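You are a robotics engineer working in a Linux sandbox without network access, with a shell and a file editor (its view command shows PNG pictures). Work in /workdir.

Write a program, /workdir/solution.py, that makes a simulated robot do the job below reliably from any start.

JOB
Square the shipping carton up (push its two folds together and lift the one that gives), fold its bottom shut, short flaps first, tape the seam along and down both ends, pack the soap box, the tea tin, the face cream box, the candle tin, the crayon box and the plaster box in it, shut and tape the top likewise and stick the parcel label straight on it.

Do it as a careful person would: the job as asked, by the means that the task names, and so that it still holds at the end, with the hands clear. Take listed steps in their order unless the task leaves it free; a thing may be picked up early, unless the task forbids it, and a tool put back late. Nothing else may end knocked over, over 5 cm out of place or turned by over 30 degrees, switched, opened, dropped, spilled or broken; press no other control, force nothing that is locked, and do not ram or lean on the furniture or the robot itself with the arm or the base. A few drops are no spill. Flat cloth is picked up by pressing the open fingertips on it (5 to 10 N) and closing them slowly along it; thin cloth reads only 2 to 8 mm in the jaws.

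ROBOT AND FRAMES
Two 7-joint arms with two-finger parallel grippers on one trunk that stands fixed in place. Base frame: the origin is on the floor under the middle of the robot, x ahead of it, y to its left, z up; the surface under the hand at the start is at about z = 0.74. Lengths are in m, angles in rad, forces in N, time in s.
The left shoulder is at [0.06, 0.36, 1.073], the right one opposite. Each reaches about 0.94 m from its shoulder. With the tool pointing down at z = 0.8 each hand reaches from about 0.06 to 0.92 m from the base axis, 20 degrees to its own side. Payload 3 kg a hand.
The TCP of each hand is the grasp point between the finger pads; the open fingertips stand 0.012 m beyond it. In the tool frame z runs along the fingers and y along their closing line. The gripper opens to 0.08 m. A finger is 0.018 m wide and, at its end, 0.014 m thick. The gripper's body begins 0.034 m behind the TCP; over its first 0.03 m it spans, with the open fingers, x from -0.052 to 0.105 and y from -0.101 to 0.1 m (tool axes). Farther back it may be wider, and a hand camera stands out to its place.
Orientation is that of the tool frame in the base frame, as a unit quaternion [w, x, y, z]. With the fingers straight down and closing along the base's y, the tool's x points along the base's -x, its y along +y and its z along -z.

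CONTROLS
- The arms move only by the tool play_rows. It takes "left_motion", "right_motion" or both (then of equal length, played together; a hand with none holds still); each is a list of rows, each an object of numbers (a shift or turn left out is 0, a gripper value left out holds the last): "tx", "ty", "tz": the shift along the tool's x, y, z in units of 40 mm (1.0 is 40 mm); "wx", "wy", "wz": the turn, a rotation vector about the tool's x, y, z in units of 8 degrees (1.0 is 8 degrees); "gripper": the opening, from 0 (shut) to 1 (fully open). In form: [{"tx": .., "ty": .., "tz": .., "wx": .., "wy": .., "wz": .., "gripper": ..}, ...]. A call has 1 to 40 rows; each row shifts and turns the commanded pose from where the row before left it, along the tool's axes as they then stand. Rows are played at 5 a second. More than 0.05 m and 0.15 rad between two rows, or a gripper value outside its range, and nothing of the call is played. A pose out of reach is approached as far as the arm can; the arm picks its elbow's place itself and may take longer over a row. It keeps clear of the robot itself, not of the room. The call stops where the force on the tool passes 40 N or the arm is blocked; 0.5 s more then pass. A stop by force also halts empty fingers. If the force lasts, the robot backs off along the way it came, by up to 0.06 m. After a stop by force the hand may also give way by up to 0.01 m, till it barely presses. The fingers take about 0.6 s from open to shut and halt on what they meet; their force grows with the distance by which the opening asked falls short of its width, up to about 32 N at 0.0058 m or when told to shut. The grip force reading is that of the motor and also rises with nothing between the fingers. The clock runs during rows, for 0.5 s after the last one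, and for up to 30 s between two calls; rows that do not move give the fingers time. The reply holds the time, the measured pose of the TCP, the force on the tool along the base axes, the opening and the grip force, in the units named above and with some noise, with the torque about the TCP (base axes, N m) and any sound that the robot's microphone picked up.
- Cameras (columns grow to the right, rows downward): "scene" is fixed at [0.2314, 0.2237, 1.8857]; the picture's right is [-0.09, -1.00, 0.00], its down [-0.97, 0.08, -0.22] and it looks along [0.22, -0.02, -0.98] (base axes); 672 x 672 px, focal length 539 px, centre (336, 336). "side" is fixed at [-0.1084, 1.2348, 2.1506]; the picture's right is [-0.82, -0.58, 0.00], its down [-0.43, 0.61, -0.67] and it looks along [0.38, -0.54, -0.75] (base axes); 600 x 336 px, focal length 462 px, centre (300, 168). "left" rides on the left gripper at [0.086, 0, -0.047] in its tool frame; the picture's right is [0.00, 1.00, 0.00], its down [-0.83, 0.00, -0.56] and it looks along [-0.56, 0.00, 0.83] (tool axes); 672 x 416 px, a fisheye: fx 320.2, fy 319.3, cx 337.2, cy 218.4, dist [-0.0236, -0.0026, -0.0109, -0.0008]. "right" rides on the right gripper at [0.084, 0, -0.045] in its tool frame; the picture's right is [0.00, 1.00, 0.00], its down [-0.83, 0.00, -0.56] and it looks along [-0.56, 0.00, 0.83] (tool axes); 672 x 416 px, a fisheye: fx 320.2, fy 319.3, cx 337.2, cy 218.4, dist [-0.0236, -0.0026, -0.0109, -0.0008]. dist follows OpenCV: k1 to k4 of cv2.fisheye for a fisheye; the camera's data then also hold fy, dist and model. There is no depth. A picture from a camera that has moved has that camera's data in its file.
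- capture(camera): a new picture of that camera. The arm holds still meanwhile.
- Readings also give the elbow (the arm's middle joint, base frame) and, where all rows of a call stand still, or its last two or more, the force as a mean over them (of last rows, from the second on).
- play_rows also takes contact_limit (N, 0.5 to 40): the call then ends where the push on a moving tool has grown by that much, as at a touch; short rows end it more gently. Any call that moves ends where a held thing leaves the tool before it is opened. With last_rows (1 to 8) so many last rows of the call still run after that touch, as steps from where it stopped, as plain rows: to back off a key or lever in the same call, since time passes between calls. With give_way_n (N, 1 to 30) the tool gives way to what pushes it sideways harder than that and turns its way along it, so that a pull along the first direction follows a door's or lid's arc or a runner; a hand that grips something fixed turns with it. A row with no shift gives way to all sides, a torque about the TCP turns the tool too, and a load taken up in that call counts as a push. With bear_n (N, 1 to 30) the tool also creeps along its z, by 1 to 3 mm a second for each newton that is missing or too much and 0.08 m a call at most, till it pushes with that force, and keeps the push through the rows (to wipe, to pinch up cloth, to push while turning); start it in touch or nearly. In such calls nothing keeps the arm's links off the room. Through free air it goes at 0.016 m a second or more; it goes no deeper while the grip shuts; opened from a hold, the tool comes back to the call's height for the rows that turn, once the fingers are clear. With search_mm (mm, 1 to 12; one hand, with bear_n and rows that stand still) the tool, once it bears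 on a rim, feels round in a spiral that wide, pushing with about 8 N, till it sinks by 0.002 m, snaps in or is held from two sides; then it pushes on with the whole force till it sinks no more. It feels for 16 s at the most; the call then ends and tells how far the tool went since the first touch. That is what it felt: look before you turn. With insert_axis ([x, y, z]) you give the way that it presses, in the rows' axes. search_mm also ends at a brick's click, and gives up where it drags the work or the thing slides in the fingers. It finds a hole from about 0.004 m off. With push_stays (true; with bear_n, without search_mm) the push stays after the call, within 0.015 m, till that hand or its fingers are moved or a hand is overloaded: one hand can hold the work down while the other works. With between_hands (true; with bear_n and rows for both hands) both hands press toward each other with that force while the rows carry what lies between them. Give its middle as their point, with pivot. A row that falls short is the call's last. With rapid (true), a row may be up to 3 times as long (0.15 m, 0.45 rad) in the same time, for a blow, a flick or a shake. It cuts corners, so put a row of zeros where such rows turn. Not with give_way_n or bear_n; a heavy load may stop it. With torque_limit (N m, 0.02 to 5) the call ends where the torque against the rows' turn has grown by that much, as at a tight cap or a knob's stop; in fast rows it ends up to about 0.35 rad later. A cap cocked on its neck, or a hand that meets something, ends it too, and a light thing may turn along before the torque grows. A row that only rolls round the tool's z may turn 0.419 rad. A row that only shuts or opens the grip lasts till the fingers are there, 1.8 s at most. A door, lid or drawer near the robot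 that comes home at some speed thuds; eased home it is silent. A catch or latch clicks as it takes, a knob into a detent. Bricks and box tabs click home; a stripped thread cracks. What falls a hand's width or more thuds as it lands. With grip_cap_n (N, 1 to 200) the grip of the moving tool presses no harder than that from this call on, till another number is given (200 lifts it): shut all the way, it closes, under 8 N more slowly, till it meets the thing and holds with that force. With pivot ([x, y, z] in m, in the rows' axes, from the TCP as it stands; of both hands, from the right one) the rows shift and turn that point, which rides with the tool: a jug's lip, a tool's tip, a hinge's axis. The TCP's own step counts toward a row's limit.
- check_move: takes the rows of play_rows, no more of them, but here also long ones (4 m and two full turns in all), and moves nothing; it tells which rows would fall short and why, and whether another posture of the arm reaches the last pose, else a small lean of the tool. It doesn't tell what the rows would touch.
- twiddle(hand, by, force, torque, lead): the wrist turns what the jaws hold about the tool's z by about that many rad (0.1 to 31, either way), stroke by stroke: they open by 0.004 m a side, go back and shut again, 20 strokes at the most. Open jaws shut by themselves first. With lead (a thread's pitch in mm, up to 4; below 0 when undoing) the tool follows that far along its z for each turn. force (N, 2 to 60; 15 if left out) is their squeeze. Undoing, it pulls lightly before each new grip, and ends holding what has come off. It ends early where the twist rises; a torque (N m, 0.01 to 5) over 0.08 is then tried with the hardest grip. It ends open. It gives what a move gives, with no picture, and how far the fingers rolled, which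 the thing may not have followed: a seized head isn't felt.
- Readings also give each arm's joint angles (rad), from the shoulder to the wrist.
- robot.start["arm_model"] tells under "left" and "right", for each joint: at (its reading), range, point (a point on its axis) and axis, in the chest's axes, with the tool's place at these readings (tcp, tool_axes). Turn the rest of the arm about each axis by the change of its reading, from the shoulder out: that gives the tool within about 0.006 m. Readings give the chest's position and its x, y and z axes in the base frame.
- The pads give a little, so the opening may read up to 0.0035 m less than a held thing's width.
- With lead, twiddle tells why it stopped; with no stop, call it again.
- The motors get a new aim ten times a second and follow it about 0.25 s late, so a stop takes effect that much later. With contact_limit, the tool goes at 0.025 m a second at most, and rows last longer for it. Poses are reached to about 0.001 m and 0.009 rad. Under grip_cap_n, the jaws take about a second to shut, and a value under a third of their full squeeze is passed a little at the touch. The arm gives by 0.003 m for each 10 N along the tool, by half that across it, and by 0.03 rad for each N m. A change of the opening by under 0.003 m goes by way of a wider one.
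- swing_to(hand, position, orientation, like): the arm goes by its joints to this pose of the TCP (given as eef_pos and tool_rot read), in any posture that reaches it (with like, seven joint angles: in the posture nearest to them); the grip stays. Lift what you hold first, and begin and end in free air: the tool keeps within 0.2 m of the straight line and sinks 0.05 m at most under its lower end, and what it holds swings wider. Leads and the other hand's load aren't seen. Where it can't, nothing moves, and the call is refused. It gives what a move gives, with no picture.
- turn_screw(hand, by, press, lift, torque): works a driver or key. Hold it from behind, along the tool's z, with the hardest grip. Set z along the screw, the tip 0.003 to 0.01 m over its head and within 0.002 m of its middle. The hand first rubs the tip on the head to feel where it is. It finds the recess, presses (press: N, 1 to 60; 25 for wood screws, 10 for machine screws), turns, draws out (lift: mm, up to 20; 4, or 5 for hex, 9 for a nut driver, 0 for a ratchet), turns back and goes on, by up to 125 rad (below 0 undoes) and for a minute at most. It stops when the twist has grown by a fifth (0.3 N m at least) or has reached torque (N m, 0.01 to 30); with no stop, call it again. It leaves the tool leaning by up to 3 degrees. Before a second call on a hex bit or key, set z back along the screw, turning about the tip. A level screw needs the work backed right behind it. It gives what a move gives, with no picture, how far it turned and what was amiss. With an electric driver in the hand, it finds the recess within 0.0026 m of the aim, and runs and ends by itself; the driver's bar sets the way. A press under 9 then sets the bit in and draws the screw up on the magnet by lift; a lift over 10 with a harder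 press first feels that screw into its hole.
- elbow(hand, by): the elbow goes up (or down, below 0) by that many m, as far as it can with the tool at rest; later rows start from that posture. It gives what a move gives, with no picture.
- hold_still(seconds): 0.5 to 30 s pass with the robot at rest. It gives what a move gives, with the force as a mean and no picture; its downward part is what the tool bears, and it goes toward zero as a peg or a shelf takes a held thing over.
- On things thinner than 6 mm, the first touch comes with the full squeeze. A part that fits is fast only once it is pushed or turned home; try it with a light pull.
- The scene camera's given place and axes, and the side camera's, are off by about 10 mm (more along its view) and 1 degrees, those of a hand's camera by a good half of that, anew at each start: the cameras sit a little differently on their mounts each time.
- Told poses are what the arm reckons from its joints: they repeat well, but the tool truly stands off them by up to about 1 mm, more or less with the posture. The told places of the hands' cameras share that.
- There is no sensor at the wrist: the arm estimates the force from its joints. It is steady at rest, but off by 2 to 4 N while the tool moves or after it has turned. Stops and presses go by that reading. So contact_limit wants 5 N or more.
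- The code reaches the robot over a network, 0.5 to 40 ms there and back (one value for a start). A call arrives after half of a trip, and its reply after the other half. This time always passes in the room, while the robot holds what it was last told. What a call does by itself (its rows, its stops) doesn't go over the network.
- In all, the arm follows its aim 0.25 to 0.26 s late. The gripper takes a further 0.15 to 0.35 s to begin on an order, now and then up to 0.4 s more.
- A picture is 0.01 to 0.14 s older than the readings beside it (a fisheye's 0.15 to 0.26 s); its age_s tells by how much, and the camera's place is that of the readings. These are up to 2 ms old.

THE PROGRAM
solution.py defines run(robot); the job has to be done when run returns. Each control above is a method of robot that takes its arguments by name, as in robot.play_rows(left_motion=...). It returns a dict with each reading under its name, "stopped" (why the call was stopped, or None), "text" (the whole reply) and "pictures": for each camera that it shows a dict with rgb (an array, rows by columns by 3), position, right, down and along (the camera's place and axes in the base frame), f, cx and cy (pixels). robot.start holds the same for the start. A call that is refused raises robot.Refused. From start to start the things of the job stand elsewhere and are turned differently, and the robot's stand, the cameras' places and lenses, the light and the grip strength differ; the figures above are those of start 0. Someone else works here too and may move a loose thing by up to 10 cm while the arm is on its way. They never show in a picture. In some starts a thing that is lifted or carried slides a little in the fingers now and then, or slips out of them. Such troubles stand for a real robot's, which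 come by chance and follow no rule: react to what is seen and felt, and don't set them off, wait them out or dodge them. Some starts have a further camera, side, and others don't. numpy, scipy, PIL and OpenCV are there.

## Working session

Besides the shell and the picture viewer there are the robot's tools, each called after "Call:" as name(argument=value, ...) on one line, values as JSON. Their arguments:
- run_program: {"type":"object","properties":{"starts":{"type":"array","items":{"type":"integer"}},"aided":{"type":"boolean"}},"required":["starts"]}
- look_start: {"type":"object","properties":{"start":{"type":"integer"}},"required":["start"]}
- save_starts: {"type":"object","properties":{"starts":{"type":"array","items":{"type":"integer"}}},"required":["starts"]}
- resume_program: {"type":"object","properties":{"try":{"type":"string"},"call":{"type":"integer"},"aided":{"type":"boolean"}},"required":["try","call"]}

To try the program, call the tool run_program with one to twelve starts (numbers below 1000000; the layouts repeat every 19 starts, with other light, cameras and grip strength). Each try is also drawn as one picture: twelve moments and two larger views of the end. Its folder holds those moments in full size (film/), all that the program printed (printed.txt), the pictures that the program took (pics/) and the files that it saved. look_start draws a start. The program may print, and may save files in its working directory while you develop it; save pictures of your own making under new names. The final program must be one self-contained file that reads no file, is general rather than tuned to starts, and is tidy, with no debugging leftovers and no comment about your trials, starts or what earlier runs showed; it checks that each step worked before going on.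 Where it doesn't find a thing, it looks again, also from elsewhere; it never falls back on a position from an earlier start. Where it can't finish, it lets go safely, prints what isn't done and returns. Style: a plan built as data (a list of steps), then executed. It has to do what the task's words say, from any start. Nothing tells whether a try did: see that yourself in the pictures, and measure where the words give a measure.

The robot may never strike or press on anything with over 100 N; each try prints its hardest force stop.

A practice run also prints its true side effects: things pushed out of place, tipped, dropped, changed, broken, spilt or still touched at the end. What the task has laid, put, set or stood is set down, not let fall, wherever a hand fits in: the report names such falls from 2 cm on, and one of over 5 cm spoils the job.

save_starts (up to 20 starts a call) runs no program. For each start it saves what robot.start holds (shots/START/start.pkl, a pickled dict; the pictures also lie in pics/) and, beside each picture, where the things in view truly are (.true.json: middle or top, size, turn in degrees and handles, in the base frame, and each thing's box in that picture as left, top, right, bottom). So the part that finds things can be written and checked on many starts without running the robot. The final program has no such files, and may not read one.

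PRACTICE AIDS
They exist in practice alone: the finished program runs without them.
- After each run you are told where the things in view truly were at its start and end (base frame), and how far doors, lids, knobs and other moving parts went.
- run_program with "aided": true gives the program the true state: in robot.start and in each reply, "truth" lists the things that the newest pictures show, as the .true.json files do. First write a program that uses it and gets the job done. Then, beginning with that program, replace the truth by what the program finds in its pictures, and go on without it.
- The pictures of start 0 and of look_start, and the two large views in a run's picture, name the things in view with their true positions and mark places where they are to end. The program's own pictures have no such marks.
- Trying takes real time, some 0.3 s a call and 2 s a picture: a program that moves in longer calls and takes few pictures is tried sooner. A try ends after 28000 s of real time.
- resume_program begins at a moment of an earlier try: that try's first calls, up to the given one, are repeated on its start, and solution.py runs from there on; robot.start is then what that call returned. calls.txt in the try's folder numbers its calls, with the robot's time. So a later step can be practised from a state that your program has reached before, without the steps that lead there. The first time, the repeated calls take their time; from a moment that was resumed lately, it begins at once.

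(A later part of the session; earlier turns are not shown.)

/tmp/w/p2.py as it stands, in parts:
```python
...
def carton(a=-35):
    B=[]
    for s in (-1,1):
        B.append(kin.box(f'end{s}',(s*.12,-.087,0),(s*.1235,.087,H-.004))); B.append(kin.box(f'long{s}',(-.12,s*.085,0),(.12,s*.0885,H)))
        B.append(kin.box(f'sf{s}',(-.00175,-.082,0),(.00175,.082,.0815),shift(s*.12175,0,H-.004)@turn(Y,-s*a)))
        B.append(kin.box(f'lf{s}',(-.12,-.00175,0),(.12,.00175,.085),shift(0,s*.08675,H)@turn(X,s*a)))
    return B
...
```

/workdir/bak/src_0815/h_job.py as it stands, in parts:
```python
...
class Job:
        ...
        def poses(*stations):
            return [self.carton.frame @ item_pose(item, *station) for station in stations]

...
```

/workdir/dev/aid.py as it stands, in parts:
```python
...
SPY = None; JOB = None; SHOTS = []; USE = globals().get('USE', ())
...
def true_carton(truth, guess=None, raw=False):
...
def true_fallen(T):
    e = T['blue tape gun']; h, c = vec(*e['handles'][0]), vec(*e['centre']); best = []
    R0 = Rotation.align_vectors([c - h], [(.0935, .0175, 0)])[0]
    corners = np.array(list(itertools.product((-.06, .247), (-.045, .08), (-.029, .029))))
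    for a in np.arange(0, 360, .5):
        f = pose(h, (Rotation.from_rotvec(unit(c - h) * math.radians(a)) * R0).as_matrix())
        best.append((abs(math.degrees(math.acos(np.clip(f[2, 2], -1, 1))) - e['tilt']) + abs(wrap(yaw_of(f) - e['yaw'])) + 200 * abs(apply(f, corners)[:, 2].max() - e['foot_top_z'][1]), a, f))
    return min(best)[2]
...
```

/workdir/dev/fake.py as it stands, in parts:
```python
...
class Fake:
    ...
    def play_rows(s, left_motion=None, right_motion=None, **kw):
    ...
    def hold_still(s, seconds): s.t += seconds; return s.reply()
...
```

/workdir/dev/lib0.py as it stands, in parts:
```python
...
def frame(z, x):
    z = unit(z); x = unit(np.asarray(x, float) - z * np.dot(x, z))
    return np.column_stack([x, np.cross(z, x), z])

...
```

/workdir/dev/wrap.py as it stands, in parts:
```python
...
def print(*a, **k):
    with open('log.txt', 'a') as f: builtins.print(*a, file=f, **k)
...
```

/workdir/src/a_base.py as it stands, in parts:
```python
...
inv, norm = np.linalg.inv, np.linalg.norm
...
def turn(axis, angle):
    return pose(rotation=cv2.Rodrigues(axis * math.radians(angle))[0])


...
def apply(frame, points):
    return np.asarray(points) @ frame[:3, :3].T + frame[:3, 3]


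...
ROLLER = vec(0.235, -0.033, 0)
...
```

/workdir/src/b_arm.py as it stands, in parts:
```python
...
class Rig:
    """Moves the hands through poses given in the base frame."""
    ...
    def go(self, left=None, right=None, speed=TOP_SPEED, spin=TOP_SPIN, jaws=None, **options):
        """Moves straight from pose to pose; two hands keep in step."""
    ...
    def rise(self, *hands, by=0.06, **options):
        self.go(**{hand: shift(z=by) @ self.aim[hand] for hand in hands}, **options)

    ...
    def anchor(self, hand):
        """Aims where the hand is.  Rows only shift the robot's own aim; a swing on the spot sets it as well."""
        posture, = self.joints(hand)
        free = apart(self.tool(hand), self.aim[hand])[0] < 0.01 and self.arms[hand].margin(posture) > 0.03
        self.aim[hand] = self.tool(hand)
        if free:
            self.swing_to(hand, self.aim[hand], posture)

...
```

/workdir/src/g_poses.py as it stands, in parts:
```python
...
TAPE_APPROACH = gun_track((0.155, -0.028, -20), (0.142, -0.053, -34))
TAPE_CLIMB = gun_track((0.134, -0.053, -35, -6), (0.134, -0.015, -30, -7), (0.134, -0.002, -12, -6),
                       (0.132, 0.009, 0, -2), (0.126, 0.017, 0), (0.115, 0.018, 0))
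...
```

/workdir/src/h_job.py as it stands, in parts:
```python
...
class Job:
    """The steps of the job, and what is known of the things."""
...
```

```bash
cd /workdir; cat dev/x_free.py; cat dev/aid.py; sed -n 175,250p src/b_arm.py
```

```text
# force drags of the items
_fr = Job.finger_room
def _finger_room(self, item, others):
    r = _fr(self, item, others)
    return r - 1 if traceback.extract_stack()[-2].name == 'free_item' else r
Job.finger_room = _finger_room
def _pack(self, item):
    if not self.tries[item.name]: self.free_item(self.see_item(item))
    Job.pack(self, item)
PLAN = [s._replace(action=_pack) if s.action is Job.pack else s for s in PLAN]

# ---- truth in place of sight
SPY = None; JOB = None; SHOTS = []; USE = globals().get('USE', ())
def body_points(wall, ang):
    """name -> (centre, pivot) in the frame with the bottom's rim up"""
    c = Carton(pose(), 90 - wall, [ang.get(n + ' bottom flap', 0) for n in ('left', 'right', 'front', 'back')], [ang.get(n + ' top flap', 0) for n in ('left', 'right', 'front', 'back')])
    names = [f'{s} {p}' for s in ('left', 'right', 'front', 'back') for p in ('wall', 'bottom flap', 'top flap')]
    return c, {n: (apply(f, (0, 0, l / 2)), f[:3, 3]) for n, (f, h, l) in zip(names, c.panels())}
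ANG = {}
def true_carton(truth, guess=None, raw=False):
    T = {(n[16:] or 'front wall'): e for n, e in truth.items() if n.startswith('shipping carton') and 'inside' not in n}
    for n, e in T.items():
        if 'now' in e: ANG['wall' if 'wall' in n else n] = 180 - e['now'] if n == 'back wall' else e['now']
    c, P = body_points(ANG.get('wall', 90), ANG); a, b = [], []
    for n, e in T.items():
        a.append(P[n][0]); b.append(e['centre'])
        if 'flap' in n: a.append(P[n][1]); b.append(e['pivot'])
    a, b = np.array(a), np.array(b); R, rms = Rotation.align_vectors(b - b.mean(0), a - a.mean(0))
    c = c._replace(frame=pose(b.mean(0) - R.apply(a.mean(0)), R.as_matrix()))
    if c.frame[2, 2] < -.7 and not raw:
        c = Carton(c.frame @ shift(z=-HEIGHT) @ turn(Y, 180), -c.skew, [c.lower[k] for k in (1, 0, 2, 3)], [c.upper[k] for k in (1, 0, 2, 3)])
    return c
def true_flat(T):
    c = T.get('shipping carton inside')
    if 'shipping carton' in T: C = vec(*T['shipping carton']['centre'][:2]); yaw = T['shipping carton']['yaw']
    elif c: yaw = c['yaw']; C = vec(*c['top'][:2]) + vec(-sin(yaw), cos(yaw)) * 0.0445
    else:
        k = true_carton(T); yaw = yaw_of(k.frame); C = apply(list(k.panels())[6][0], (0, 0, HEIGHT / 2))[:2]
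    if 'shipping carton back wall' in T:
        e = vec(*T['shipping carton back wall']['pivot'][:2]) - C; yaw = math.degrees(math.atan2(e[1], e[0]))
    return level(*C, TABLE, yaw)
def true_gun(T):
    e = T['blue tape gun']; return level(*e['handles'][0][:2], GUN_HEIGHT, e['yaw'])
def true_label(T):
    e = T['parcel label']; return level(*e['centre'], wrap(e['yaw'] + 90, 180))
def true_items(T):
    return {i: level(*T[i.name]['centre'][:2], T[i.name]['foot_top_z'][0], T[i.name]['yaw']) for i in ITEMS if i.name in T}
def show_carton(c): return f"{xyyaw(c.frame if abs(c.frame[2, 0]) < .7 else c.frame @ turn(Z, -90))} sk {c.skew:.0f} {np.int32(np.round(c.upper))}"
def record(kind, views, *args):
    SHOTS.append(dict(kind=kind, step=STEP, views=[(v.hand, v.number, v.frame, v.balls) for v in views], wood=JOB.eyes.wood, args=[tuple(a) if isinstance(a, tuple) else a for a in args], truth=dict(SPY.truth), ang=dict(ANG)))
    pickle.dump(SHOTS, open('shots.pkl', 'wb'))
_view_init = View.__init__
def _init(self, picture, hand, balls):
    _view_init(self, picture, hand, balls); self.number, self.balls = SPY.shots if SPY else 0, balls
View.__init__ = _init
REAL = {n: globals().get(n) for n in ('find_carton', 'find_flat', 'find_gun', 'find_label', 'find_item', 'handle_share', 'untaped', 'share_inside', 'fit_item')}
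def find_carton(views, guess, *more):
    seen = REAL['find_carton'](views, guess, *more)
    try:
        c = true_carton(SPY.truth)
        if np.trace(c.frame[:3, :2].T @ guess.frame[:3, :2]) < 0: c = Carton(c.frame @ turn(Z, 180), c.skew, *[[a[k] for k in (1, 0, 3, 2)] for a in c[2:4]])
    except Exception: c = None
    record('carton', views, guess, c or seen or guess, *more)
    if seen is None: print('CARTON NOT SEEN; guess', show_carton(guess), 'truth', c and show_carton(c))
    else: print('CARTON', show_carton(seen), 'moved', (apart(seen.frame, guess.frame) * vec(1000, 1)).round(), *(['err', ((seen.frame - c.frame)[:2, 3] * 1000).round(), round(apart(seen.frame, c.frame)[1]), round(seen.skew - c.skew), round(np.abs(np.subtract(seen.upper, c.upper)).max())] if c else []))
    return seen
def compare(kind, true, views, *a, **k):
    try: f = true(SPY.truth)
    except Exception: f = None
    seen = REAL['find_' + kind](*a, views, **k); record(kind, views, k, *a)
    print(kind.upper(), *[i.name[:4] for i in a], seen is not None and xyyaw(seen), *([] if f is None else ['truth', xyyaw(f)] if seen is None else ['err', ((seen - f)[:2, 3] * 1000).round(), round(wrap(yaw_of(seen) - yaw_of(f), 90))])); return seen
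def find_flat(views, yaws=(-75, 105), **k): return compare('flat', true_flat, views, yaws=yaws, **k)
def find_gun(views, **k): return compare('gun', true_gun, views, **k)
def find_label(views, z=FEEDER_TOP, raised=0.0, **k):
    r = compare('label', true_label, views, z=z, raised=raised, **k)
    return JOB.label_place() if raised and globals().get('BLIND_LABEL') else r
def find_item(items, views, **k):
    seen = REAL['find_item'](items, views, **k); record('item', views, k, items[0]); e = SPY.truth.get(items[0].name)
    print('ITEM', items[0].name[:4], seen is not None and xyyaw(seen.place), *([seen.size] if seen and len(items) > 1 else []), *([] if e is None else ['truth', e['centre']] if seen is None else ['err', ((seen.place[:3, 3] + seen.size[2] / 2 * Z - e['centre']) * 1000).round(), round(wrap(yaw_of(seen.place) - e['yaw'], 90)) * (seen.shape != 'tin')])); return seen
def untaped(views, c):
    r = REAL['untaped'](views, c); record('tape', views, c); e = LENGTH / 2 + CARD
    f = lambda L: ''.join(str(int(np.clip(10 * tape_contrast(views, c, *s), 0, 9))) for s in L)
    print('TAPE', r, f([(-e, z, -X) for z in sweep(-.08, -.005, .005)]), f([(x, CARD / 2, Z) for x in sweep(-.11, .11, .02)]), f([(e, z, X) for z in sweep(-.005, -.08, .005)])); return r
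def share_inside(item, views, c):
    r = REAL['share_inside'](item, views, c); record('inside', views, item, c); print(f'INSIDE {r:.2f}'); return r
def fit_item(item, views, place, reach=0.01, *a):
    r = REAL['fit_item'](item, views, place, reach, *a)
    if reach > .01: record('fingers', views, item, place); print(f'FINGERS {apart(r[0].place, place)[0] * 1000:.0f} q{r[1]:.2f}')
    return r
_way = Rig.way
def _logged_way(self, hand, *a):
    w = _way(self, hand, *a)
    if w.strain > .08 or w.swings: print(f'WAY {hand} {w.strain:.2f} swings {len(w.swings)}', *([w.trail[0].round(1), w.trail[-1].round(1)] if w.swings else []))
    return w
Rig.way = _logged_way
def true_fallen(T):
    e = T['blue tape gun']; h, c = vec(*e['handles'][0]), vec(*e['centre']); best = []
    R0 = Rotation.align_vectors([c - h], [(.0935, .0175, 0)])[0]
    corners = np.array(list(itertools.product((-.06, .247), (-.045, .08), (-.029, .029))))
    for a in np.arange(0, 360, .5):
        f = pose(h, (Rotation.from_rotvec(unit(c - h) * math.radians(a)) * R0).as_matrix())
        best.append((abs(math.degrees(math.acos(np.clip(f[2, 2], -1, 1))) - e['tilt']) + abs(wrap(yaw_of(f) - e['yaw'])) + 200 * abs(apply(f, corners)[:, 2].max() - e['foot_top_z'][1]), a, f))
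    return min(best)[2]
#END
REAL['fallen'] = find_fallen_gun
def find_fallen_gun(space, **k):
    g = REAL['fallen'](space, **k); record('fallen', space.views, JOB.table, [(b.frame, b.half) for b in JOB.rig.boxes(but=("gun", "items", "rack", "shelf", "stand"))], SPY.known.get('blue tape gun'))
    try: f = true_fallen(SPY.known); d = inv(f) @ g; print('FALLEN', xyyaw(f), f[2].round(2), 'err', (d[:3, 3] * 1000).round(), Rotation.from_matrix(d[:3, :3]).as_rotvec(True).round(), gun_likeness(space, g[None]).round(2))
    except Exception: print('FALLEN', g is not None and (xyyaw(g), g[2].round(2)))
    return g
_anchor = Rig.anchor
def _logged_anchor(self, hand):
    j = self.joints(hand); _anchor(self, hand); print(f'ANCHOR {hand} {np.abs(self.joints(hand) - j).max():.2f} margin {self.arms[hand].margin(j)[0]:.2f}')
Rig.anchor = _logged_anchor
# How a hand gets somewhere: rows, swings to postures, more rows; the joints foreseen on the way
# and at each pose of the path that follows.
Way = namedtuple("Way", "strain before swings after trail work path", defaults=[None] * 6)


class Rig:
    """Moves the hands through poses given in the base frame."""

    def __init__(self, robot):
        self.robot, self.reply = robot, robot.start
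        self.arms = {h: Arm(h, robot.start["arm_model"][h], robot.start["chest position"]) for h in HANDS}
        self.aim = {hand: self.tool(hand) for hand in HANDS}
        self.load = {hand: NO_BALLS for hand in HANDS}
        self.room = furniture(shift(0.2, 0.69, TABLE))  # at its tightest, till it has been seen
        self.heard = []
        self.most_strain = 0.6  # where the room leaves no way so easy, the margins are narrowed

    def tool(self, hand):
        w, x, y, z = self.reply[hand + "_tool_rot"]
        return pose(self.reply[hand + "_eef_pos"], Rotation.from_quat([x, y, z, w]).as_matrix())

    def joints(self, hand):
        return np.array([self.reply[hand + "_joint angles"]])

    def force(self, hand):
        return vec(*self.reply[hand + "_force"])

    def opening(self, hand):
        return self.reply[hand + "_opening"]

    def boxes(self, but=()):
        return [box for name, boxes in self.room.items() if name not in but for box in boxes]

    def carried(self, hand):
        return np.concatenate([hand_balls(self.opening(hand)), self.load[hand]])

    def body(self, hand, joints=None):
        return self.arms[hand].balls(self.joints(hand) if joints is None else joints, self.carried(hand))

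    def note(self, reply):
        self.reply = reply
        for text in reply["text"].splitlines():
            if text.startswith("heard:"):
                self.heard += text[6:].replace(",", " ").split()

    def wait(self, seconds=0.5):
        self.note(self.robot.hold_still(seconds=seconds))

    def jaws(self, hand, opening):
        self.note(self.robot.play_rows(**{hand + "_motion": [{"gripper": min(opening / OPEN, 1)}]}))
        return self.opening(hand)

    def play(self, poses, jaws=None, **options):
        """Plays a row for each pose.  False if it ended at a touch that was asked for."""
        count = max(map(len, poses.values()))
        for first in range(0, count, 40):
            motions = {}
            for hand, path in poses.items():
                rows = motions[hand + "_motion"] = []
                for k in range(first, min(first + 40, count)):
                    goal = path[min(k, len(path) - 1)]
                    step, self.aim[hand] = inv(self.aim[hand]) @ goal, goal
                    values = np.r_[step[:3, 3] / 0.04, Rotation.from_matrix(step[:3, :3]).as_rotvec(True) / 8]
                    rows.append(dict(zip(("tx", "ty", "tz", "wx", "wy", "wz"), values.tolist())))
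                    if jaws and hand in jaws:
                        rows[-1]["gripper"] = min(jaws[hand] / OPEN, 1)
            self.note(self.robot.play_rows(**motions, **options))
            stop = self.reply["stopped"]
            if stop or any(apart(self.tool(hand), self.aim[hand])[0] > 0.025 for hand in poses):
                self.halt(poses)
                if "contact_limit" in options:
                    return False
                raise Trouble(stop) if stop else FellShort("an arm fell short")
        return True

    def halt(self, hands):
```

```bash
cd /workdir; cat > dev/x_snap.py <<'E'
_play = Rig.play
ONE = [False]
def _one(self, poses, jaws=None, **o):
    if not ONE[0]: return _play(self, poses, jaws, **o)
    for p in poses['right']:
        _play(self, {'right': [p]}, jaws, **o)
        try:
            g = inv(true_carton(SPY.truth).frame) @ true_fallen(SPY.truth)
            if g[1, 2] * (inv(JOB.carton.frame) @ true_fallen(SPY.truth))[1, 2] < 0: g = turn(Z, 180) @ g
            print('   roller', (apply(g, ROLLER) * 1000).round(1), 'blade', (apply(g, (.2255, -.006, 0)) * 1000).round(1), 'lean', round(math.degrees(math.asin(g[0, 0])), 1))
        except Exception as e: print('   ?', e)
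    return True
Rig.play = _one
_go = Rig.go
def _g(self, left=None, right=None, **k):
    ONE[0] = k.get('spin') in (25, 18)
    try: return _go(self, left, right, **k)
    finally: ONE[0] = False
Rig.go = _g
def _start(self):
    rig = self.rig
    f = self.carton.frame.copy(); f[2, 3] = .8455; self.carton = self.carton._replace(frame=f); frame = f
    rig.rise('right', by=.05); rig.anchor('right')
    rig.go(right=[*frame @ TAPE_APPROACH], speed=0.18)
    rig.go(right=frame @ TAPE_CLIMB, speed=0.04, spin=25)
PLAN = [s._replace(action=_start) if s.action is Job.start_tape else s for s in PLAN]
E
dev/res "078_1010:30:31" dev/x_snap.py
```

```text
078_start1010 call 442
2806 solution.py
```

Call:
resume_program(try="078_start1010", call=442, aided=true)

```text
start 1010: the program ran to its end; ended at 787 s after 74 calls; force stops 0; side effects: tape gun is still touched; picture: runs/083_start1010/film.png
truly, at the start (base frame, m): shipping carton middle [0.599, 0.059, 0.742], turned -82.0 degrees; soap box middle [0.561, 0.328, 0.758], turned 59.0 degrees; shipping carton inside top [0.555, 0.053, 0.828], turned -82.0 degrees; tea tin middle [0.617, 0.41, 0.765], turned 76.0 degrees; face cream box middle [0.674, 0.493, 0.765], turned 52.0 degrees; candle tin middle [0.632, 0.279, 0.761], turned 21.0 degrees; crayon box middle [0.688, 0.362, 0.754], turned 54.0 degrees; plaster box middle [0.745, 0.445, 0.757], turned 60.0 degrees; parcel label middle [0.691, -0.48, 0.815], turned -80.0 degrees; shipping carton back bottom flap middle [0.53, -0.123, 0.752], turned to 0.0 degrees (shut 90.0, open 0.0); shipping carton back wall middle [0.623, -0.109, 0.752], turned to 178.0 degrees (shut 90.0, open 0.0); shipping carton right bottom flap middle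 [0.539, -0.157, 0.745], turned to -0.0 degrees (shut 90.0, open 0.0); shipping carton right wall middle [0.628, -0.144, 0.745], turned to 2.0 degrees (shut 90.0, open 0.0); shipping carton back top flap middle [0.716, -0.096, 0.752], turned to 0.0 degrees (shut 90.0, open 0.0); blue tape gun middle [0.673, -0.297, 0.769], turned 11.0 degrees; shipping carton front bottom flap middle [0.506, 0.046, 0.742], turned to 0.0 degrees (shut 90.0, open 0.0)
truly, at the end (base frame, m): shipping carton middle [0.576, 0.119, 0.792], turned -7.0 degrees; parcel label middle [0.691, -0.48, 0.815], turned -80.0 degrees; blue tape gun middle [0.397, 0.057, 1.028], turned -2.0 degrees; shipping carton front top flap middle [0.57, 0.076, 0.843], turned to 90.2 degrees (shut 90.0, open 0.0); shipping carton right top flap middle [0.643, 0.022, 0.839], turned to 89.9 degrees (shut 90.0, open 0.0); shipping carton left top flap middle [0.487, 0.043, 0.839], turned to 89.9 degrees (shut 90.0, open 0.0); shipping carton back top flap middle [0.56, -0.011, 0.843], turned to 90.1 degrees (shut 90.0, open 0.0); shipping carton right wall middle [0.686, 0.017, 0.792], turned to 89.3 degrees (shut 90.0, open 0.0); shipping carton left wall middle [0.444, 0.048, 0.792], turned to 89.3 degrees (shut 90.0, open 0.0); shipping carton back wall middle [0.555, -0.054, 0.792], turned to 90.7 degrees (shut 90.0, open 0.0); picking tray middle [0.653, 0.386, 0.747], turned 56.0 degrees
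truly, parts that move: shipping carton back bottom flap turns from 90 (shut) to 0 (open) degrees: 0 at the start, 0 to 0 on the way, 0 at the end; shipping carton back wall turns from 90 (shut) to 0 (open) degrees: 178 at the start, 90.7 to 178 on the way, 90.7 at the end; shipping carton right bottom flap turns from 90 (shut) to 0 (open) degrees: -0 at the start, -0 to -0 on the way, -0 at the end; shipping carton right wall turns from 90 (shut) to 0 (open) degrees: 2 at the start, 2 to 89.3 on the way, 89.3 at the end; shipping carton back top flap turns from 90 (shut) to 0 (open) degrees: 0 at the start, 0 to 90.3 on the way, 90.1 at the end; shipping carton front bottom flap turns from 90 (shut) to 0 (open) degrees: 0 at the start, 0 to 0 on the way, 0 at the end; shipping carton left top flap turns from 90 (shut) to 0 (open) degrees: 90 at the start, 89.9 to 90 on the way, 89.9 at the end; shipping carton front top flap turns from 90 (shut) to 0 (open) degrees: 90.3 at the start, 90.2 to 90.3 on the way, 90.2 at the end
flaws [] left 0
```

```bash
cd /workdir; cat runs/083_start1010/log.txt | sed 's/t=[0-9.]* //; s/R([^)]*) //; s/play//' | awk '/roller/{printf "%s\n",$0; next} {printf "\n%s",$0}' | grep -v '^$' | tr -s ' ' | cut -c1-200
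```

```text
== 30 start the tape on the top's far end (call 442, cpu 0, 18:06)
 #443 2 F(-4,-6,-10) o22.0 M0.1 d(-1,-4,5) | C=576,117,792,-8,90 bluet@r=39,-0,-14,18,-11 
 #444 swin F(-4,-6,-10) o22.0 M0.1 | 
ANCHOR right 0.00 margin 0.43
 #445 4 F(-4,-7,-10) o22.0 M0.0 | 
 #446 1 F(-0,-7,-11) o22.0 M-0.4 | heard: rip roller [134.5 6.7 -46.3] blade [161.8 6.3 -54.7] lean -36.5
 #447 1 F(1,-9,-11) o23.4 M-0.6 | bluet@r=38,-3,-13,23,-12 heard: snap, rip roller [136.2 5.2 -51.9] blade [163.8 5.1 -59.4] lean -34.5
 #448 1 F(-3,-7,-12) o23.8 M-0.4 | heard: snap, rip roller [ 272.9 -1.8 -107.4] blade [249. 1.5 -92.2] lean -12.9
 #449 1 F(-1,-6,-12) o23.8 M-0.4 | roller [135.2 6.2 -42.6] blade [163. 6. -49.4] lean -33.2
 #450 1 F(0,-8,-12) o23.8 M-0.5 | heard: rip roller [274.9 -1.5 -93.9] blade [250.4 1.2 -79.2] lean -11.5
 #451 1 F(1,-7,-11) o23.8 M-0.4 | roller [276. -2.6 -85. ] blade [251.4 0.6 -70.7] lean -10.7
 #452 1 F(1,-5,-12) o23.8 M-0.4 | roller [135.5 2.6 -25.9] blade [163.5 3. -31.7] lean -31.2
 #453 1 F(0,-6,-12) o23.8 M-0.5 | roller [135.2 5.2 -20.3] blade [163.2 5. -25.9] lean -30.7
 #454 1 F(-0,-5,-11) o23.8 M-0.3 | heard: rip roller [135.7 2.3 -14.3] blade [163.8 3.2 -19.5] lean -29.9
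 #455 1 F(-0,-4,-11) o24.1 M-0.2 | roller [133.9 4.6 -14. ] blade [162.2 4.9 -18.2] lean -28.0
 #456 1 F(0,-5,-11) o24.1 M-0.4 | roller [135.3 5.9 -13.9] blade [163.7 5.7 -17. ] lean -25.5
 #457 1 F(-1,-5,-10) o24.1 M-0.3 | roller [136. 5.6 -13.4] blade [164.5 5.6 -15.2] lean -23.0
 #458 1 F(-2,-4,-10) o24.1 M-0.2 | roller [135.2 4.6 -13. ] blade [163.8 5.4 -14. ] lean -21.3
 #459 1 F(-1,-8,-12) o24.1 M-0.3 | roller [135.2 4.8 -10.9] blade [163.9 5. -10.8] lean -19.3
 #460 1 F(-3,-8,-10) o24.1 M-0.2 | roller [135. 5.7 -8.2] blade [163.6 5.9 -7.3] lean -17.5
 #461 1 F(-1,-7,-10) o24.1 M-0.2 | roller [134.8 7.8 -7.3] blade [163.3 6.8 -5.5] lean -15.7
 #462 1 F(-1,-4,-11) o24.1 M-0.2 | roller [136. 6.4 -5.2] blade [164.4 6.3 -2.1] lean -13.2
 #463 1 F(-3,-3,-9) o23.8 M0.0 | roller [134.6 5.5 -1.9] blade [162.9 6.1 1.7] lean -12.0
 #464 1 F(-2,-6,-11) o23.8 M-0.0 | roller [135.2 6.4 -1.2] blade [163.4 6.1 3.7] lean -9.6
 #465 1 F(-2,-5,-10) o23.4 M0.0 | roller [132.8 8. 1.4] blade [160.9 7.4 6.8] lean -8.4
 #466 1 F(-3,-7,-8) o23.0 M0.0 | roller [131.9 8.3 3.4] blade [159.8 8. 9.7] lean -6.6
 #467 1 F(-1,-8,-7) o22.7 M0.0 | roller [131. 7.6 5.7] blade [158.7 7.9 12.9] lean -4.8
 #468 1 F(-3,-7,-8) o22.3 M0.0 | bluet@r=37,-1,-15,19,-12 roller [127.3 6.1 7.5] blade [154.9 6.2 15.3] lean -3.5
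 #469 1 F(-2,-6,-8) o22.0 M0.0 | roller [127.1 7.4 9. ] blade [154.3 6.9 17.8] lean -1.5
 #470 1 F(-4,-5,-9) o22.0 M0.2 | roller [125.9 4.5 12.6] blade [153. 5.8 21.7] lean -1.1
 #471 1 F(-3,-5,-9) o22.0 M0.0 | roller [126.2 21.5 16.8] blade [152.7 16. 25.9] lean -0.2
 #472 1 F(-2,-6,-7) o22.0 M0.2 | roller [121.2 20.8 17.8] blade [147.8 15.3 26.9] lean -0.2
 #473 1 F(-4,-6,-7) o22.0 M0.2 | roller [116.5 12.9 17.1] blade [143.3 10.5 26.6] lean 0.3
== 31 tape the top's seam and near end (call 473, cpu 2, 18:08)
 #474 1 F(-4,-6,-8) o22.0 M0.2 | 
 #475 1 F(-0,-0,-4) o22.0 M0.1 | 
 #476 2 F(1,0,1) o22.0 M0.1 d(-0,0,2) | heard: rip 
 #477 1 F(1,0,4) o22.0 M0.2 d(0,0,3) | 
 #478 3 F(2,-0,6) o22.0 M0.3 d(0,0,3) | heard: rip 
 #479 5 F(1,2,1) o22.0 M0.6 | heard: rip 
 #480 2 L(0.503,0.044,0.879) F(0,-0,-2) o59.8 d(-2,6,-3) | 
 #481 12 L(0.575,0.108,0.890) F(-2,-1,1) o79.9 d(-0,5,-3) | 
 #482 hold L(0.575,0.108,0.889) F(-1,-0,1) o79.9 d(-0,6,-3) F(-0,-0,0) o22.0 M0.7 | 
 #483 hold L(0.575,0.108,0.889) F(-1,-0,2) o79.9 d(-0,6,-3) F(-0,-1,0) o22.0 M0.7 | 
 #484 swin L(0.575,0.108,0.889) F(-1,-0,1) o79.9 | 
ANCHOR left 0.00 margin 0.83
 #485 1 L(0.575,0.103,0.892) F(-1,1,-0) o79.9 | 
 #486 2 L(0.575,0.103,0.866) F(-1,-1,1) o79.9 | 
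 #487 1 L(0.575,0.103,0.866) F(0,0,0) o79.9 | 
 #488 2 L(0.576,0.103,0.860) F(0,-0,2) o79.9 | 
 #489 2 L(0.576,0.103,0.860) F(-3,0,11) o79.6 d(0,0,4) | 
 #490 2 L(0.576,0.103,0.860) F(-4,0,19) o79.6 d(0,0,7) | 
 #491 20 F(1,2,-4) o22.0 M0.2 | heard: rip, rip, rip 
 #492 1 F(2,1,-5) o22.0 M0.1 | roller [-129.2 -0.4 9.2] blade [-118. -0.3 35.6] lean 47.6
 #493 1 F(2,-0,-3) o22.0 M0.2 | roller [-133.6 -0.1 6.6] blade [-122.7 -0. 33.1] lean 48.1
 #494 1 F(3,-0,-3) o22.0 M0.2 | roller [-138.9 2.6 3.3] blade [-128.1 2.7 29.8] lean 48.4
 #495 1 F(1,1,-3) o22.0 M0.2 | roller [-138.7 1.5 1.1] blade [-128.5 1.4 27.9] lean 49.8
 #496 1 F(2,-0,-2) o22.0 M0.1 | roller [-140.1 0.8 -1.6] blade [-130.3 0.9 25.3] lean 50.6
 #497 1 F(3,-0,-2) o22.0 M0.2 | roller [-140.2 1.8 -4.8] blade [-131. 1.8 22.3] lean 51.9
 #498 1 F(3,0,-4) o22.0 M0.1 | roller [-141.6 0.4 -8.2] blade [-132.7 0.3 19. ] lean 52.5
 #499 1 F(2,1,-4) o22.0 M0.1 | roller [-138.6 1.4 -11.3] blade [-130.4 1.5 16.1] lean 53.8
 #500 1 F(-1,0,-1) o22.0 M0.4 | roller [-136.8 0.5 -14.2] blade [-129.2 0.5 13.4] lean 55.2
 #501 1 F(-5,0,-2) o23.0 M0.6 | bluet@r=37,2,-13,13,-13 roller [-135.7 1.8 -24.3] blade [-127.4 1.9 3.1] lean 53.8
 #502 1 F(-2,0,-4) o24.1 M0.5 | heard: rip roller [-135.7 3.8 -31.3] blade [-127.4 3.1 -3.9] lean 53.8
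 #503 1 F(-1,1,-2) o24.8 M0.5 | bluet@r=35,6,-14,7,-13 roller [-137.2 2.8 -40. ] blade [-128.7 3. -12.7] lean 53.2
 #504 1 F(-3,2,-3) o25.6 M0.6 | roller [-135.7 3.8 -45.3] blade [-127.4 3.1 -17.9] lean 53.8
 #505 1 F(-3,3,-2) o25.9 M0.8 | bluet@r=34,7,-14,4,-12 heard: snap, rip roller [-136.3 4.3 -54. ] blade [-127.7 4. -26.7] lean 53.2
 #506 1 F(-3,1,-1) o26.6 M0.7 | roller [-134.7 4.5 -59.4] blade [-126.4 4.1 -32. ] lean 53.8
 #507 1 F(-2,1,-4) o26.6 M0.7 | roller [-136.7 3.6 -62. ] blade [-126.5 3.4 -35.2] lean 49.7
 #508 1 F(1,1,-2) o26.6 M0.7 | roller [-135.9 1.6 -60.2] blade [-124.5 1.6 -33.9] lean 47.1
 #509 1 F(1,1,-3) o26.6 M0.4 | roller [-136.4 2.4 -59.9] blade [-123.4 1.9 -34.4] lean 43.6
 #510 1 F(0,1,-4) o26.6 M0.3 | heard: snap roller [-137.1 3.8 -58.9] blade [-122.9 3.3 -34. ] lean 41.0
 #511 1 F(2,0,-5) o26.6 M0.2 | roller [-136.7 4.4 -56.6] blade [-121.6 3.9 -32.3] lean 38.9
 #512 1 F(1,-1,-6) o26.6 M0.4 | roller [-139.4 4.6 -55.8] blade [-123.1 4.2 -32.2] lean 35.8
 #513 1 F(-0,0,-7) o26.6 M0.5 | roller [-139.2 4. -54.7] blade [-122. 3.5 -31.8] lean 33.7
 #514 1 F(-1,0,-4) o26.6 M0.6 | roller [-139.4 4.7 -52.5] blade [-121.3 4.5 -30.3] lean 31.5
 #515 5 F(-1,0,-5) o24.5 M0.2 | bluet@r=34,4,-14,9,-11 
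 #516 3 L(0.584,0.162,0.942) F(-0,0,-2) o79.9 | C=576,119,792,-7,90 
```

```bash
cd /workdir; python3 dev/tapes.py 074 075 076 077 078 | cut -c1-140; grep -n "def untaped" -B16 -A16 src/d_find.py; dev/lg 082_start1012 10 11 | cut -c1-150 | head -30;  dev/lg 082_start1012 30 31 | cut -c1-150 | grep -v " L(" 
```

```text
076:71 (0, -3) 278 z019 o21.9 g39,-1,17 | -281 z012 o24.7 g39,7,9 0022223333434 988887888887
203-        carton = fit_flaps(views, carton)
204-    return fit_carton(views, carton, (0.004, 0.004, 1.5, 2), 0.008, (1, 0.35, 0.12))
205-
206-
207-def find_carton(views, *guesses):
208-    return max((None, 0.33), *(search_carton(views, guess) for guess in guesses), key=quality_of)[0]
209-
210-
211-def tape_contrast(views, carton, x, z, outward):
212-    """How much warmer in colour a spot of the carton's middle line is, on both sides of it, than the card."""
213-    points = apply(carton.frame, [(x, y, z) for y in (-0.006, 0.006, -0.065, -0.055, 0.055, 0.065)])
214-    warmths = [sample(cv2.blur(view.light, (3, 3)), view.pixels(points)) @ (2, -1, -1) for view in views
215-               if view.sees(points).all() and unit(view.eye - points[0]) @ carton.frame[:3, :3] @ outward > 0.1]
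216-    return max((min(warmth[:2]) - np.median(warmth[2:]) for warmth in warmths), default=np.nan)
217-
218-
219:def untaped(views, carton):
220-    """The names of the parts of the upper seam that are seen to be bare."""
221-    end = LENGTH / 2 + CARD
222-    parts = {"seam": [(x, CARD / 2, Z) for x in sweep(-0.11, 0.11, 0.02)],
223-             "near end": [(-end, z, -X) for z in sweep(-0.01, -0.026, 0.004)],
224-             "far end": [(end, z, X) for z in sweep(-0.01, -0.026, 0.004)]}
225-    return [name for name, spots in parts.items()
226-            if sum(tape_contrast(views, carton, *spot) < 0.15 for spot in spots) > 1]
227-
228-
229-def item_edges(item):
230-    a, b, height = vec(*item.size) * (0.5, 0.5, 1)
231-    if item.shape == "lying tin":
232-        return np.concatenate([outline(apply(turn(X, 90), disc(vec(0, a, z), a))) for z in (-b, b)])
233-    foot = disc(vec(0, 0, 0), a) if item.shape == "tin" else oblong(-a, -b, a, b)
234-    uprights = [line(corner, corner + height * Z) for corner in foot if item.shape == "box"]
235-    return np.concatenate([outline(foot), outline(foot + height * Z), *uprights])
--- 082_start1012
== 10 start the tape on the bottom's far end (call 113,cpu 65,17:02)
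WAY right .17 swings 1 [ .4 .3 .1 2.3 -0. .6 .4] [.1 .3 .2 1.7 1. 1.2 1.6]
 #114 play3 t=231.1 R(.546,-.139,.965) F(-0,1,-5) o22.0 M.3 | 
 #115 swin t=233.7 R(.659,-.038,1.242) F(-3,0,-8) o22.0 M-.2 | 
 #116 play3 t=234.9 R(.659,-.037,1.143) F(-3,-0,-7) o22.0 M-.2 | 
 #117 swin t=235.8 R(.660,-.036,1.143) F(-3,0,-7) o22.0 M-.2 | 
ANCHOR right .00 margin .50
 #118 play10 t=238.3 R(.660,-.032,1.087) F(-2,-1,-7) o22.0 M.0 | bluet@r=38,-0,-18,18,-7 
 #119 play1 t=239.2 R(.659,-.025,1.088) F(-1,-2,-8) o22.0 M-.1 | bluet@r=39,-0,-14,18,-12 
 #120 play10 t=241.7 R(.785,.094,1.019) F(-2,0,-10) o22.0 M-.1 | 
 #121 play28 t=247.8 R(.655,.095,1.142) F(-2,-1,-6) o22.0 M.2 | heard: rip,rip 
== 11 tape the bottom's seam and near end (call 121,cpu 70,17:03)
 #122 play1 t=248.6 R(.655,.095,1.141) F(-2,-1,-7) o22.0 M.2 | 
 #123 play1 t=249.3 R(.655,.095,1.141) F(0,0,-4) o22.0 M.1 | 
 #124 play2 t=250.2 R(.655,.095,1.139) F(1,0,4) o22.0 M.1 d(0,1,4) | heard: rip 
 #125 play3 t=251.4 R(.637,.095,1.139) F(2,0,2) o22.0 M.1 d(1,0,3) | heard: rip 
 #126 play5 t=252.9 R(.640,.095,1.104) F(-0,2,-0) o22.0 M.4 | bluet@r=36,-0,-15,17,-13 heard: rip 
 #127 play2 t=253.8 L(.457,.086,.961) F(0,-2,1) o59.8 | 
 #128 play12 t=256.9 L(.507,.153,.975) F(1,-1,-0) o79.6 | 
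 #129 play2 t=257.9 L(.506,.153,.949) F(1,1,1) o79.6 | 
 #130 play1 t=258.6 L(.506,.153,.949) F(-1,-0,-0) o79.6 | 
 #131 play2 t=259.5 L(.506,.152,.944) F(-1,-1,5) o79.6 | 
 #132 play2 t=260.5 L(.506,.153,.944) F(-3,0,12) o79.6 d(-0,-0,5) | 
 #133 play2 t=261.4 L(.506,.153,.944) F(-5,-0,17) o79.6 d(0,-0,7) | 
 #134 play1 t=262.1 L(.506,.153,.944) F(-5,0,20) o79.6 d(0,-0,8) | 
 #135 play22 t=267.2 R(.259,.096,1.097) F(2,0,-2) o22.0 M.2 | heard: rip,rip,rip 
 #136 play15 t=270.8 R(.228,.097,1.012) F(-2,-0,-2) o25.9 M.9 | bluet@r=35,6,-14,5,-14 heard: snap,rip 
 #137 play8 t=272.9 R(.289,.096,1.063) F(-0,-0,-3) o26.3 M.6 | heard: snap 
 #138 play5 t=274.5 R(.298,.096,1.164) F(1,0,-2) o24.5 M.1 | bluet@r=33,5,-15,9,-12 
--- 082_start1012
== 30 start the tape on the top's far end (call 496,cpu 139,17:23)
 #497 play18 t=860.8 R(.592,-.104,1.059) F(0,0,-3) o.0 d(-80,-75,-1) | ftf=88 heard: thud STOP stopped in row 11 (right hand): the held thing left the
TROUBLE start_tape:2213>reach:514
Trouble in the step 'start the tape on the top's far end': stopped in row 1 (left hand): the force on the tool passed its limit at 40 N
 #500 play1 t=863.6 R(.590,-.103,1.060) F(0,0,-3) o14.0 | 
 #501 play1 t=864.3 R(.590,-.103,1.071) F(-0,0,-2) o14.0 d(-2,1,1) | 
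== 30 start the tape on the top's far end (call 511,cpu 141,17:24)
WAY right .07 swings 1 [ .4 .2 -.1 2.4 0. .5 .2] [ .4 .5 -.2 1.6 1.1 1.3 1.4]
 #512 play3 t=883.4 R(.519,-.187,.964) F(1,-0,-5) o22.0 M.6 d(-2,-0,-0) | 
 #513 swin t=886.2 R(.673,-.027,1.159) F(-2,2,-8) o22.0 M-.1 | 
 #514 play3 t=887.3 R(.673,-.027,1.059) F(-2,1,-7) o22.0 M-.3 | 
 #515 swin t=888.1 R(.673,-.027,1.059) F(-2,0,-7) o22.0 M-.2 | 
ANCHOR right .00 margin .66
 #516 play10 t=890.6 R(.673,-.020,1.004) F(0,1,-9) o22.0 M-.0 | bluet@r=38,-0,-18,17,-8 
 #517 play1 t=891.3 R(.673,-.014,1.004) F(-2,0,-8) o22.0 M.0 | bluet@r=38,-0,-14,18,-13 
 #518 play10 t=894.0 R(.792,.112,.936) F(-2,0,-9) o22.0 M-.2 | 
 #519 play28 t=900.2 R(.662,.106,1.058) F(-2,1,-8) o22.0 M.3 | bluet@r=36,0,-15,17,-13 heard: rip,snap,rip 
== 31 tape the top's seam and near end (call 519,cpu 143,17:26)
 #520 play1 t=900.9 R(.662,.106,1.058) F(-2,1,-7) o22.0 M.2 | 
 #521 play1 t=901.6 R(.662,.106,1.058) F(0,-0,-3) o22.0 M.1 | 
 #522 play2 t=902.6 R(.662,.106,1.056) F(1,1,5) o22.0 M.1 d(1,1,3) | btf=90 ftf=90 heard: snap,rip 
 #523 play3 t=903.7 R(.645,.105,1.056) F(1,-0,7) o22.0 M.1 d(1,0,3) | heard: rip 
 #524 play5 t=905.3 R(.646,.105,1.020) F(-1,-0,3) o22.0 M.4 | heard: rip 
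ANCHOR left .00 margin .59
 #534 play21 t=920.7 R(.267,.087,1.014) F(1,-1,0) o22.0 M.3 | heard: rip,rip,rip 
 #535 play15 t=924.3 R(.236,.086,.929) F(-1,-1,1) o26.3 M.9 | bluet@r=33,7,-15,3,-14 heard: snap,rip,snap,rip 
 #536 play8 t=926.4 R(.297,.089,.980) F(-2,-1,-0) o26.6 M.8 | heard: snap 
 #537 play5 t=928.0 R(.306,.089,1.081) F(1,-0,-2) o24.1 M.3 | bluet@r=32,3,-15,9,-13 
== 30 start the tape on the top's far end (call 590,cpu 153,17:30)
WAY right .26 swings 0
 #591 play18 t=1017.9 R(.672,-.026,1.060) F(-2,1,-7) o22.0 M-.2 | 
 #592 swin t=1018.6 R(.672,-.026,1.060) F(-3,1,-6) o22.0 M-.3 | 
ANCHOR right .01 margin .65
 #593 play10 t=1021.9 R(.672,-.019,1.006) F(-1,1,-7) o22.0 M-.2 | bluet@r=38,-0,-18,18,-8 
 #594 play1 t=1022.6 R(.673,-.013,1.005) F(-1,1,-7) o22.0 M-.1 | bluet@r=39,0,-15,17,-14 
 #595 play10 t=1025.2 R(.793,.112,.938) F(-2,2,-8) o22.0 M-.2 | 
 #596 play28 t=1031.5 R(.662,.107,1.058) F(1,2,-8) o22.0 M.0 | heard: rip,snap,rip,snap,rip 
== 31 tape the top's seam and near end (call 596,cpu 158,17:31)
 #597 play1 t=1032.2 R(.662,.107,1.058) F(1,1,-8) o22.0 M.0 | 
 #598 play1 t=1033.0 R(.662,.107,1.058) F(0,-0,-4) o22.0 M.1 | 
 #599 play2 t=1033.9 R(.663,.107,1.055) F(-2,-0,3) o22.0 M.3 d(0,1,2) | bluet@r=36,-0,-15,17,-14 heard: rip 
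 #600 play3 t=1035.0 R(.645,.106,1.055) F(0,1,5) o22.0 M.2 d(0,0,3) | heard: rip 
 #601 play5 t=1036.6 R(.647,.106,1.020) F(-2,-0,-1) o22.0 M.4 | heard: rip 
 #609 play21 t=1049.7 R(.266,.089,1.012) F(-1,0,-1) o22.0 M.5 | heard: rip,rip,rip 
 #610 play15 t=1053.2 R(.237,.088,.929) F(-5,0,1) o26.3 M1.0 | bluet@r=34,7,-15,4,-15 heard: rip,snap,rip 
 #611 play8 t=1055.3 R(.298,.091,.980) F(-4,-1,-1) o26.6 M.7 | heard: snap 
 #612 play5 t=1057.0 R(.306,.091,1.080) F(-1,-1,-3) o24.8 M.2 | bluet@r=33,5,-16,8,-13 
```

```bash
cd /workdir; grep -rho "gripper_force[^,]*" runs/082_start1012/*.txt runs/082_start1012/pics/*.json 2>/dev/null | sort | uniq -c | head; head -c 600 runs/082_start1012/calls.txt; ls runs/082_start1012; cat > solution.py <<'E'
def run(robot):
    r = robot.play_rows(left_motion=[{"gripper": 0}], right_motion=[{"gripper": 0}])
    r = robot.hold_still(seconds=1)
    print(r["left_gripper_force"], r["right_gripper_force"], r["left_opening"], r["right_opening"])
    raise SystemError
E
```

```text
1 1.6 s play_rows
2 2.6 s hold_still
3 2.6 s capture
4 2.7 s capture
5 4.3 s play_rows
6 5.3 s hold_still
7 5.4 s capture
8 5.4 s capture
9 7.6 s play_rows
10 8.6 s hold_still
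11 8.7 s capture
12 8.7 s capture
13 11.6 s play_rows
14 12.6 s hold_still
15 12.7 s capture
16 12.8 s capture
17 15.3 s play_rows
18 16.4 s hold_still
19 16.4 s capture
20 16.5 s capture
21 41.9 s play_rows
22 42.9 s hold_still
23 42.9 s capture
24 43.0 s capture
25 45.7 s play_rows
26 47.0 s play_rows
27 48.6 s play_rows
28 49.5 s play_rows
29 52.5 s play_rows
30 53.5 s hold_still
31 53.5 s capture
32 53.6 s capture
33calls.txt
film
film.png
log.txt
pics
printed.txt
shots.pkl
solution.py
states.pkl
```

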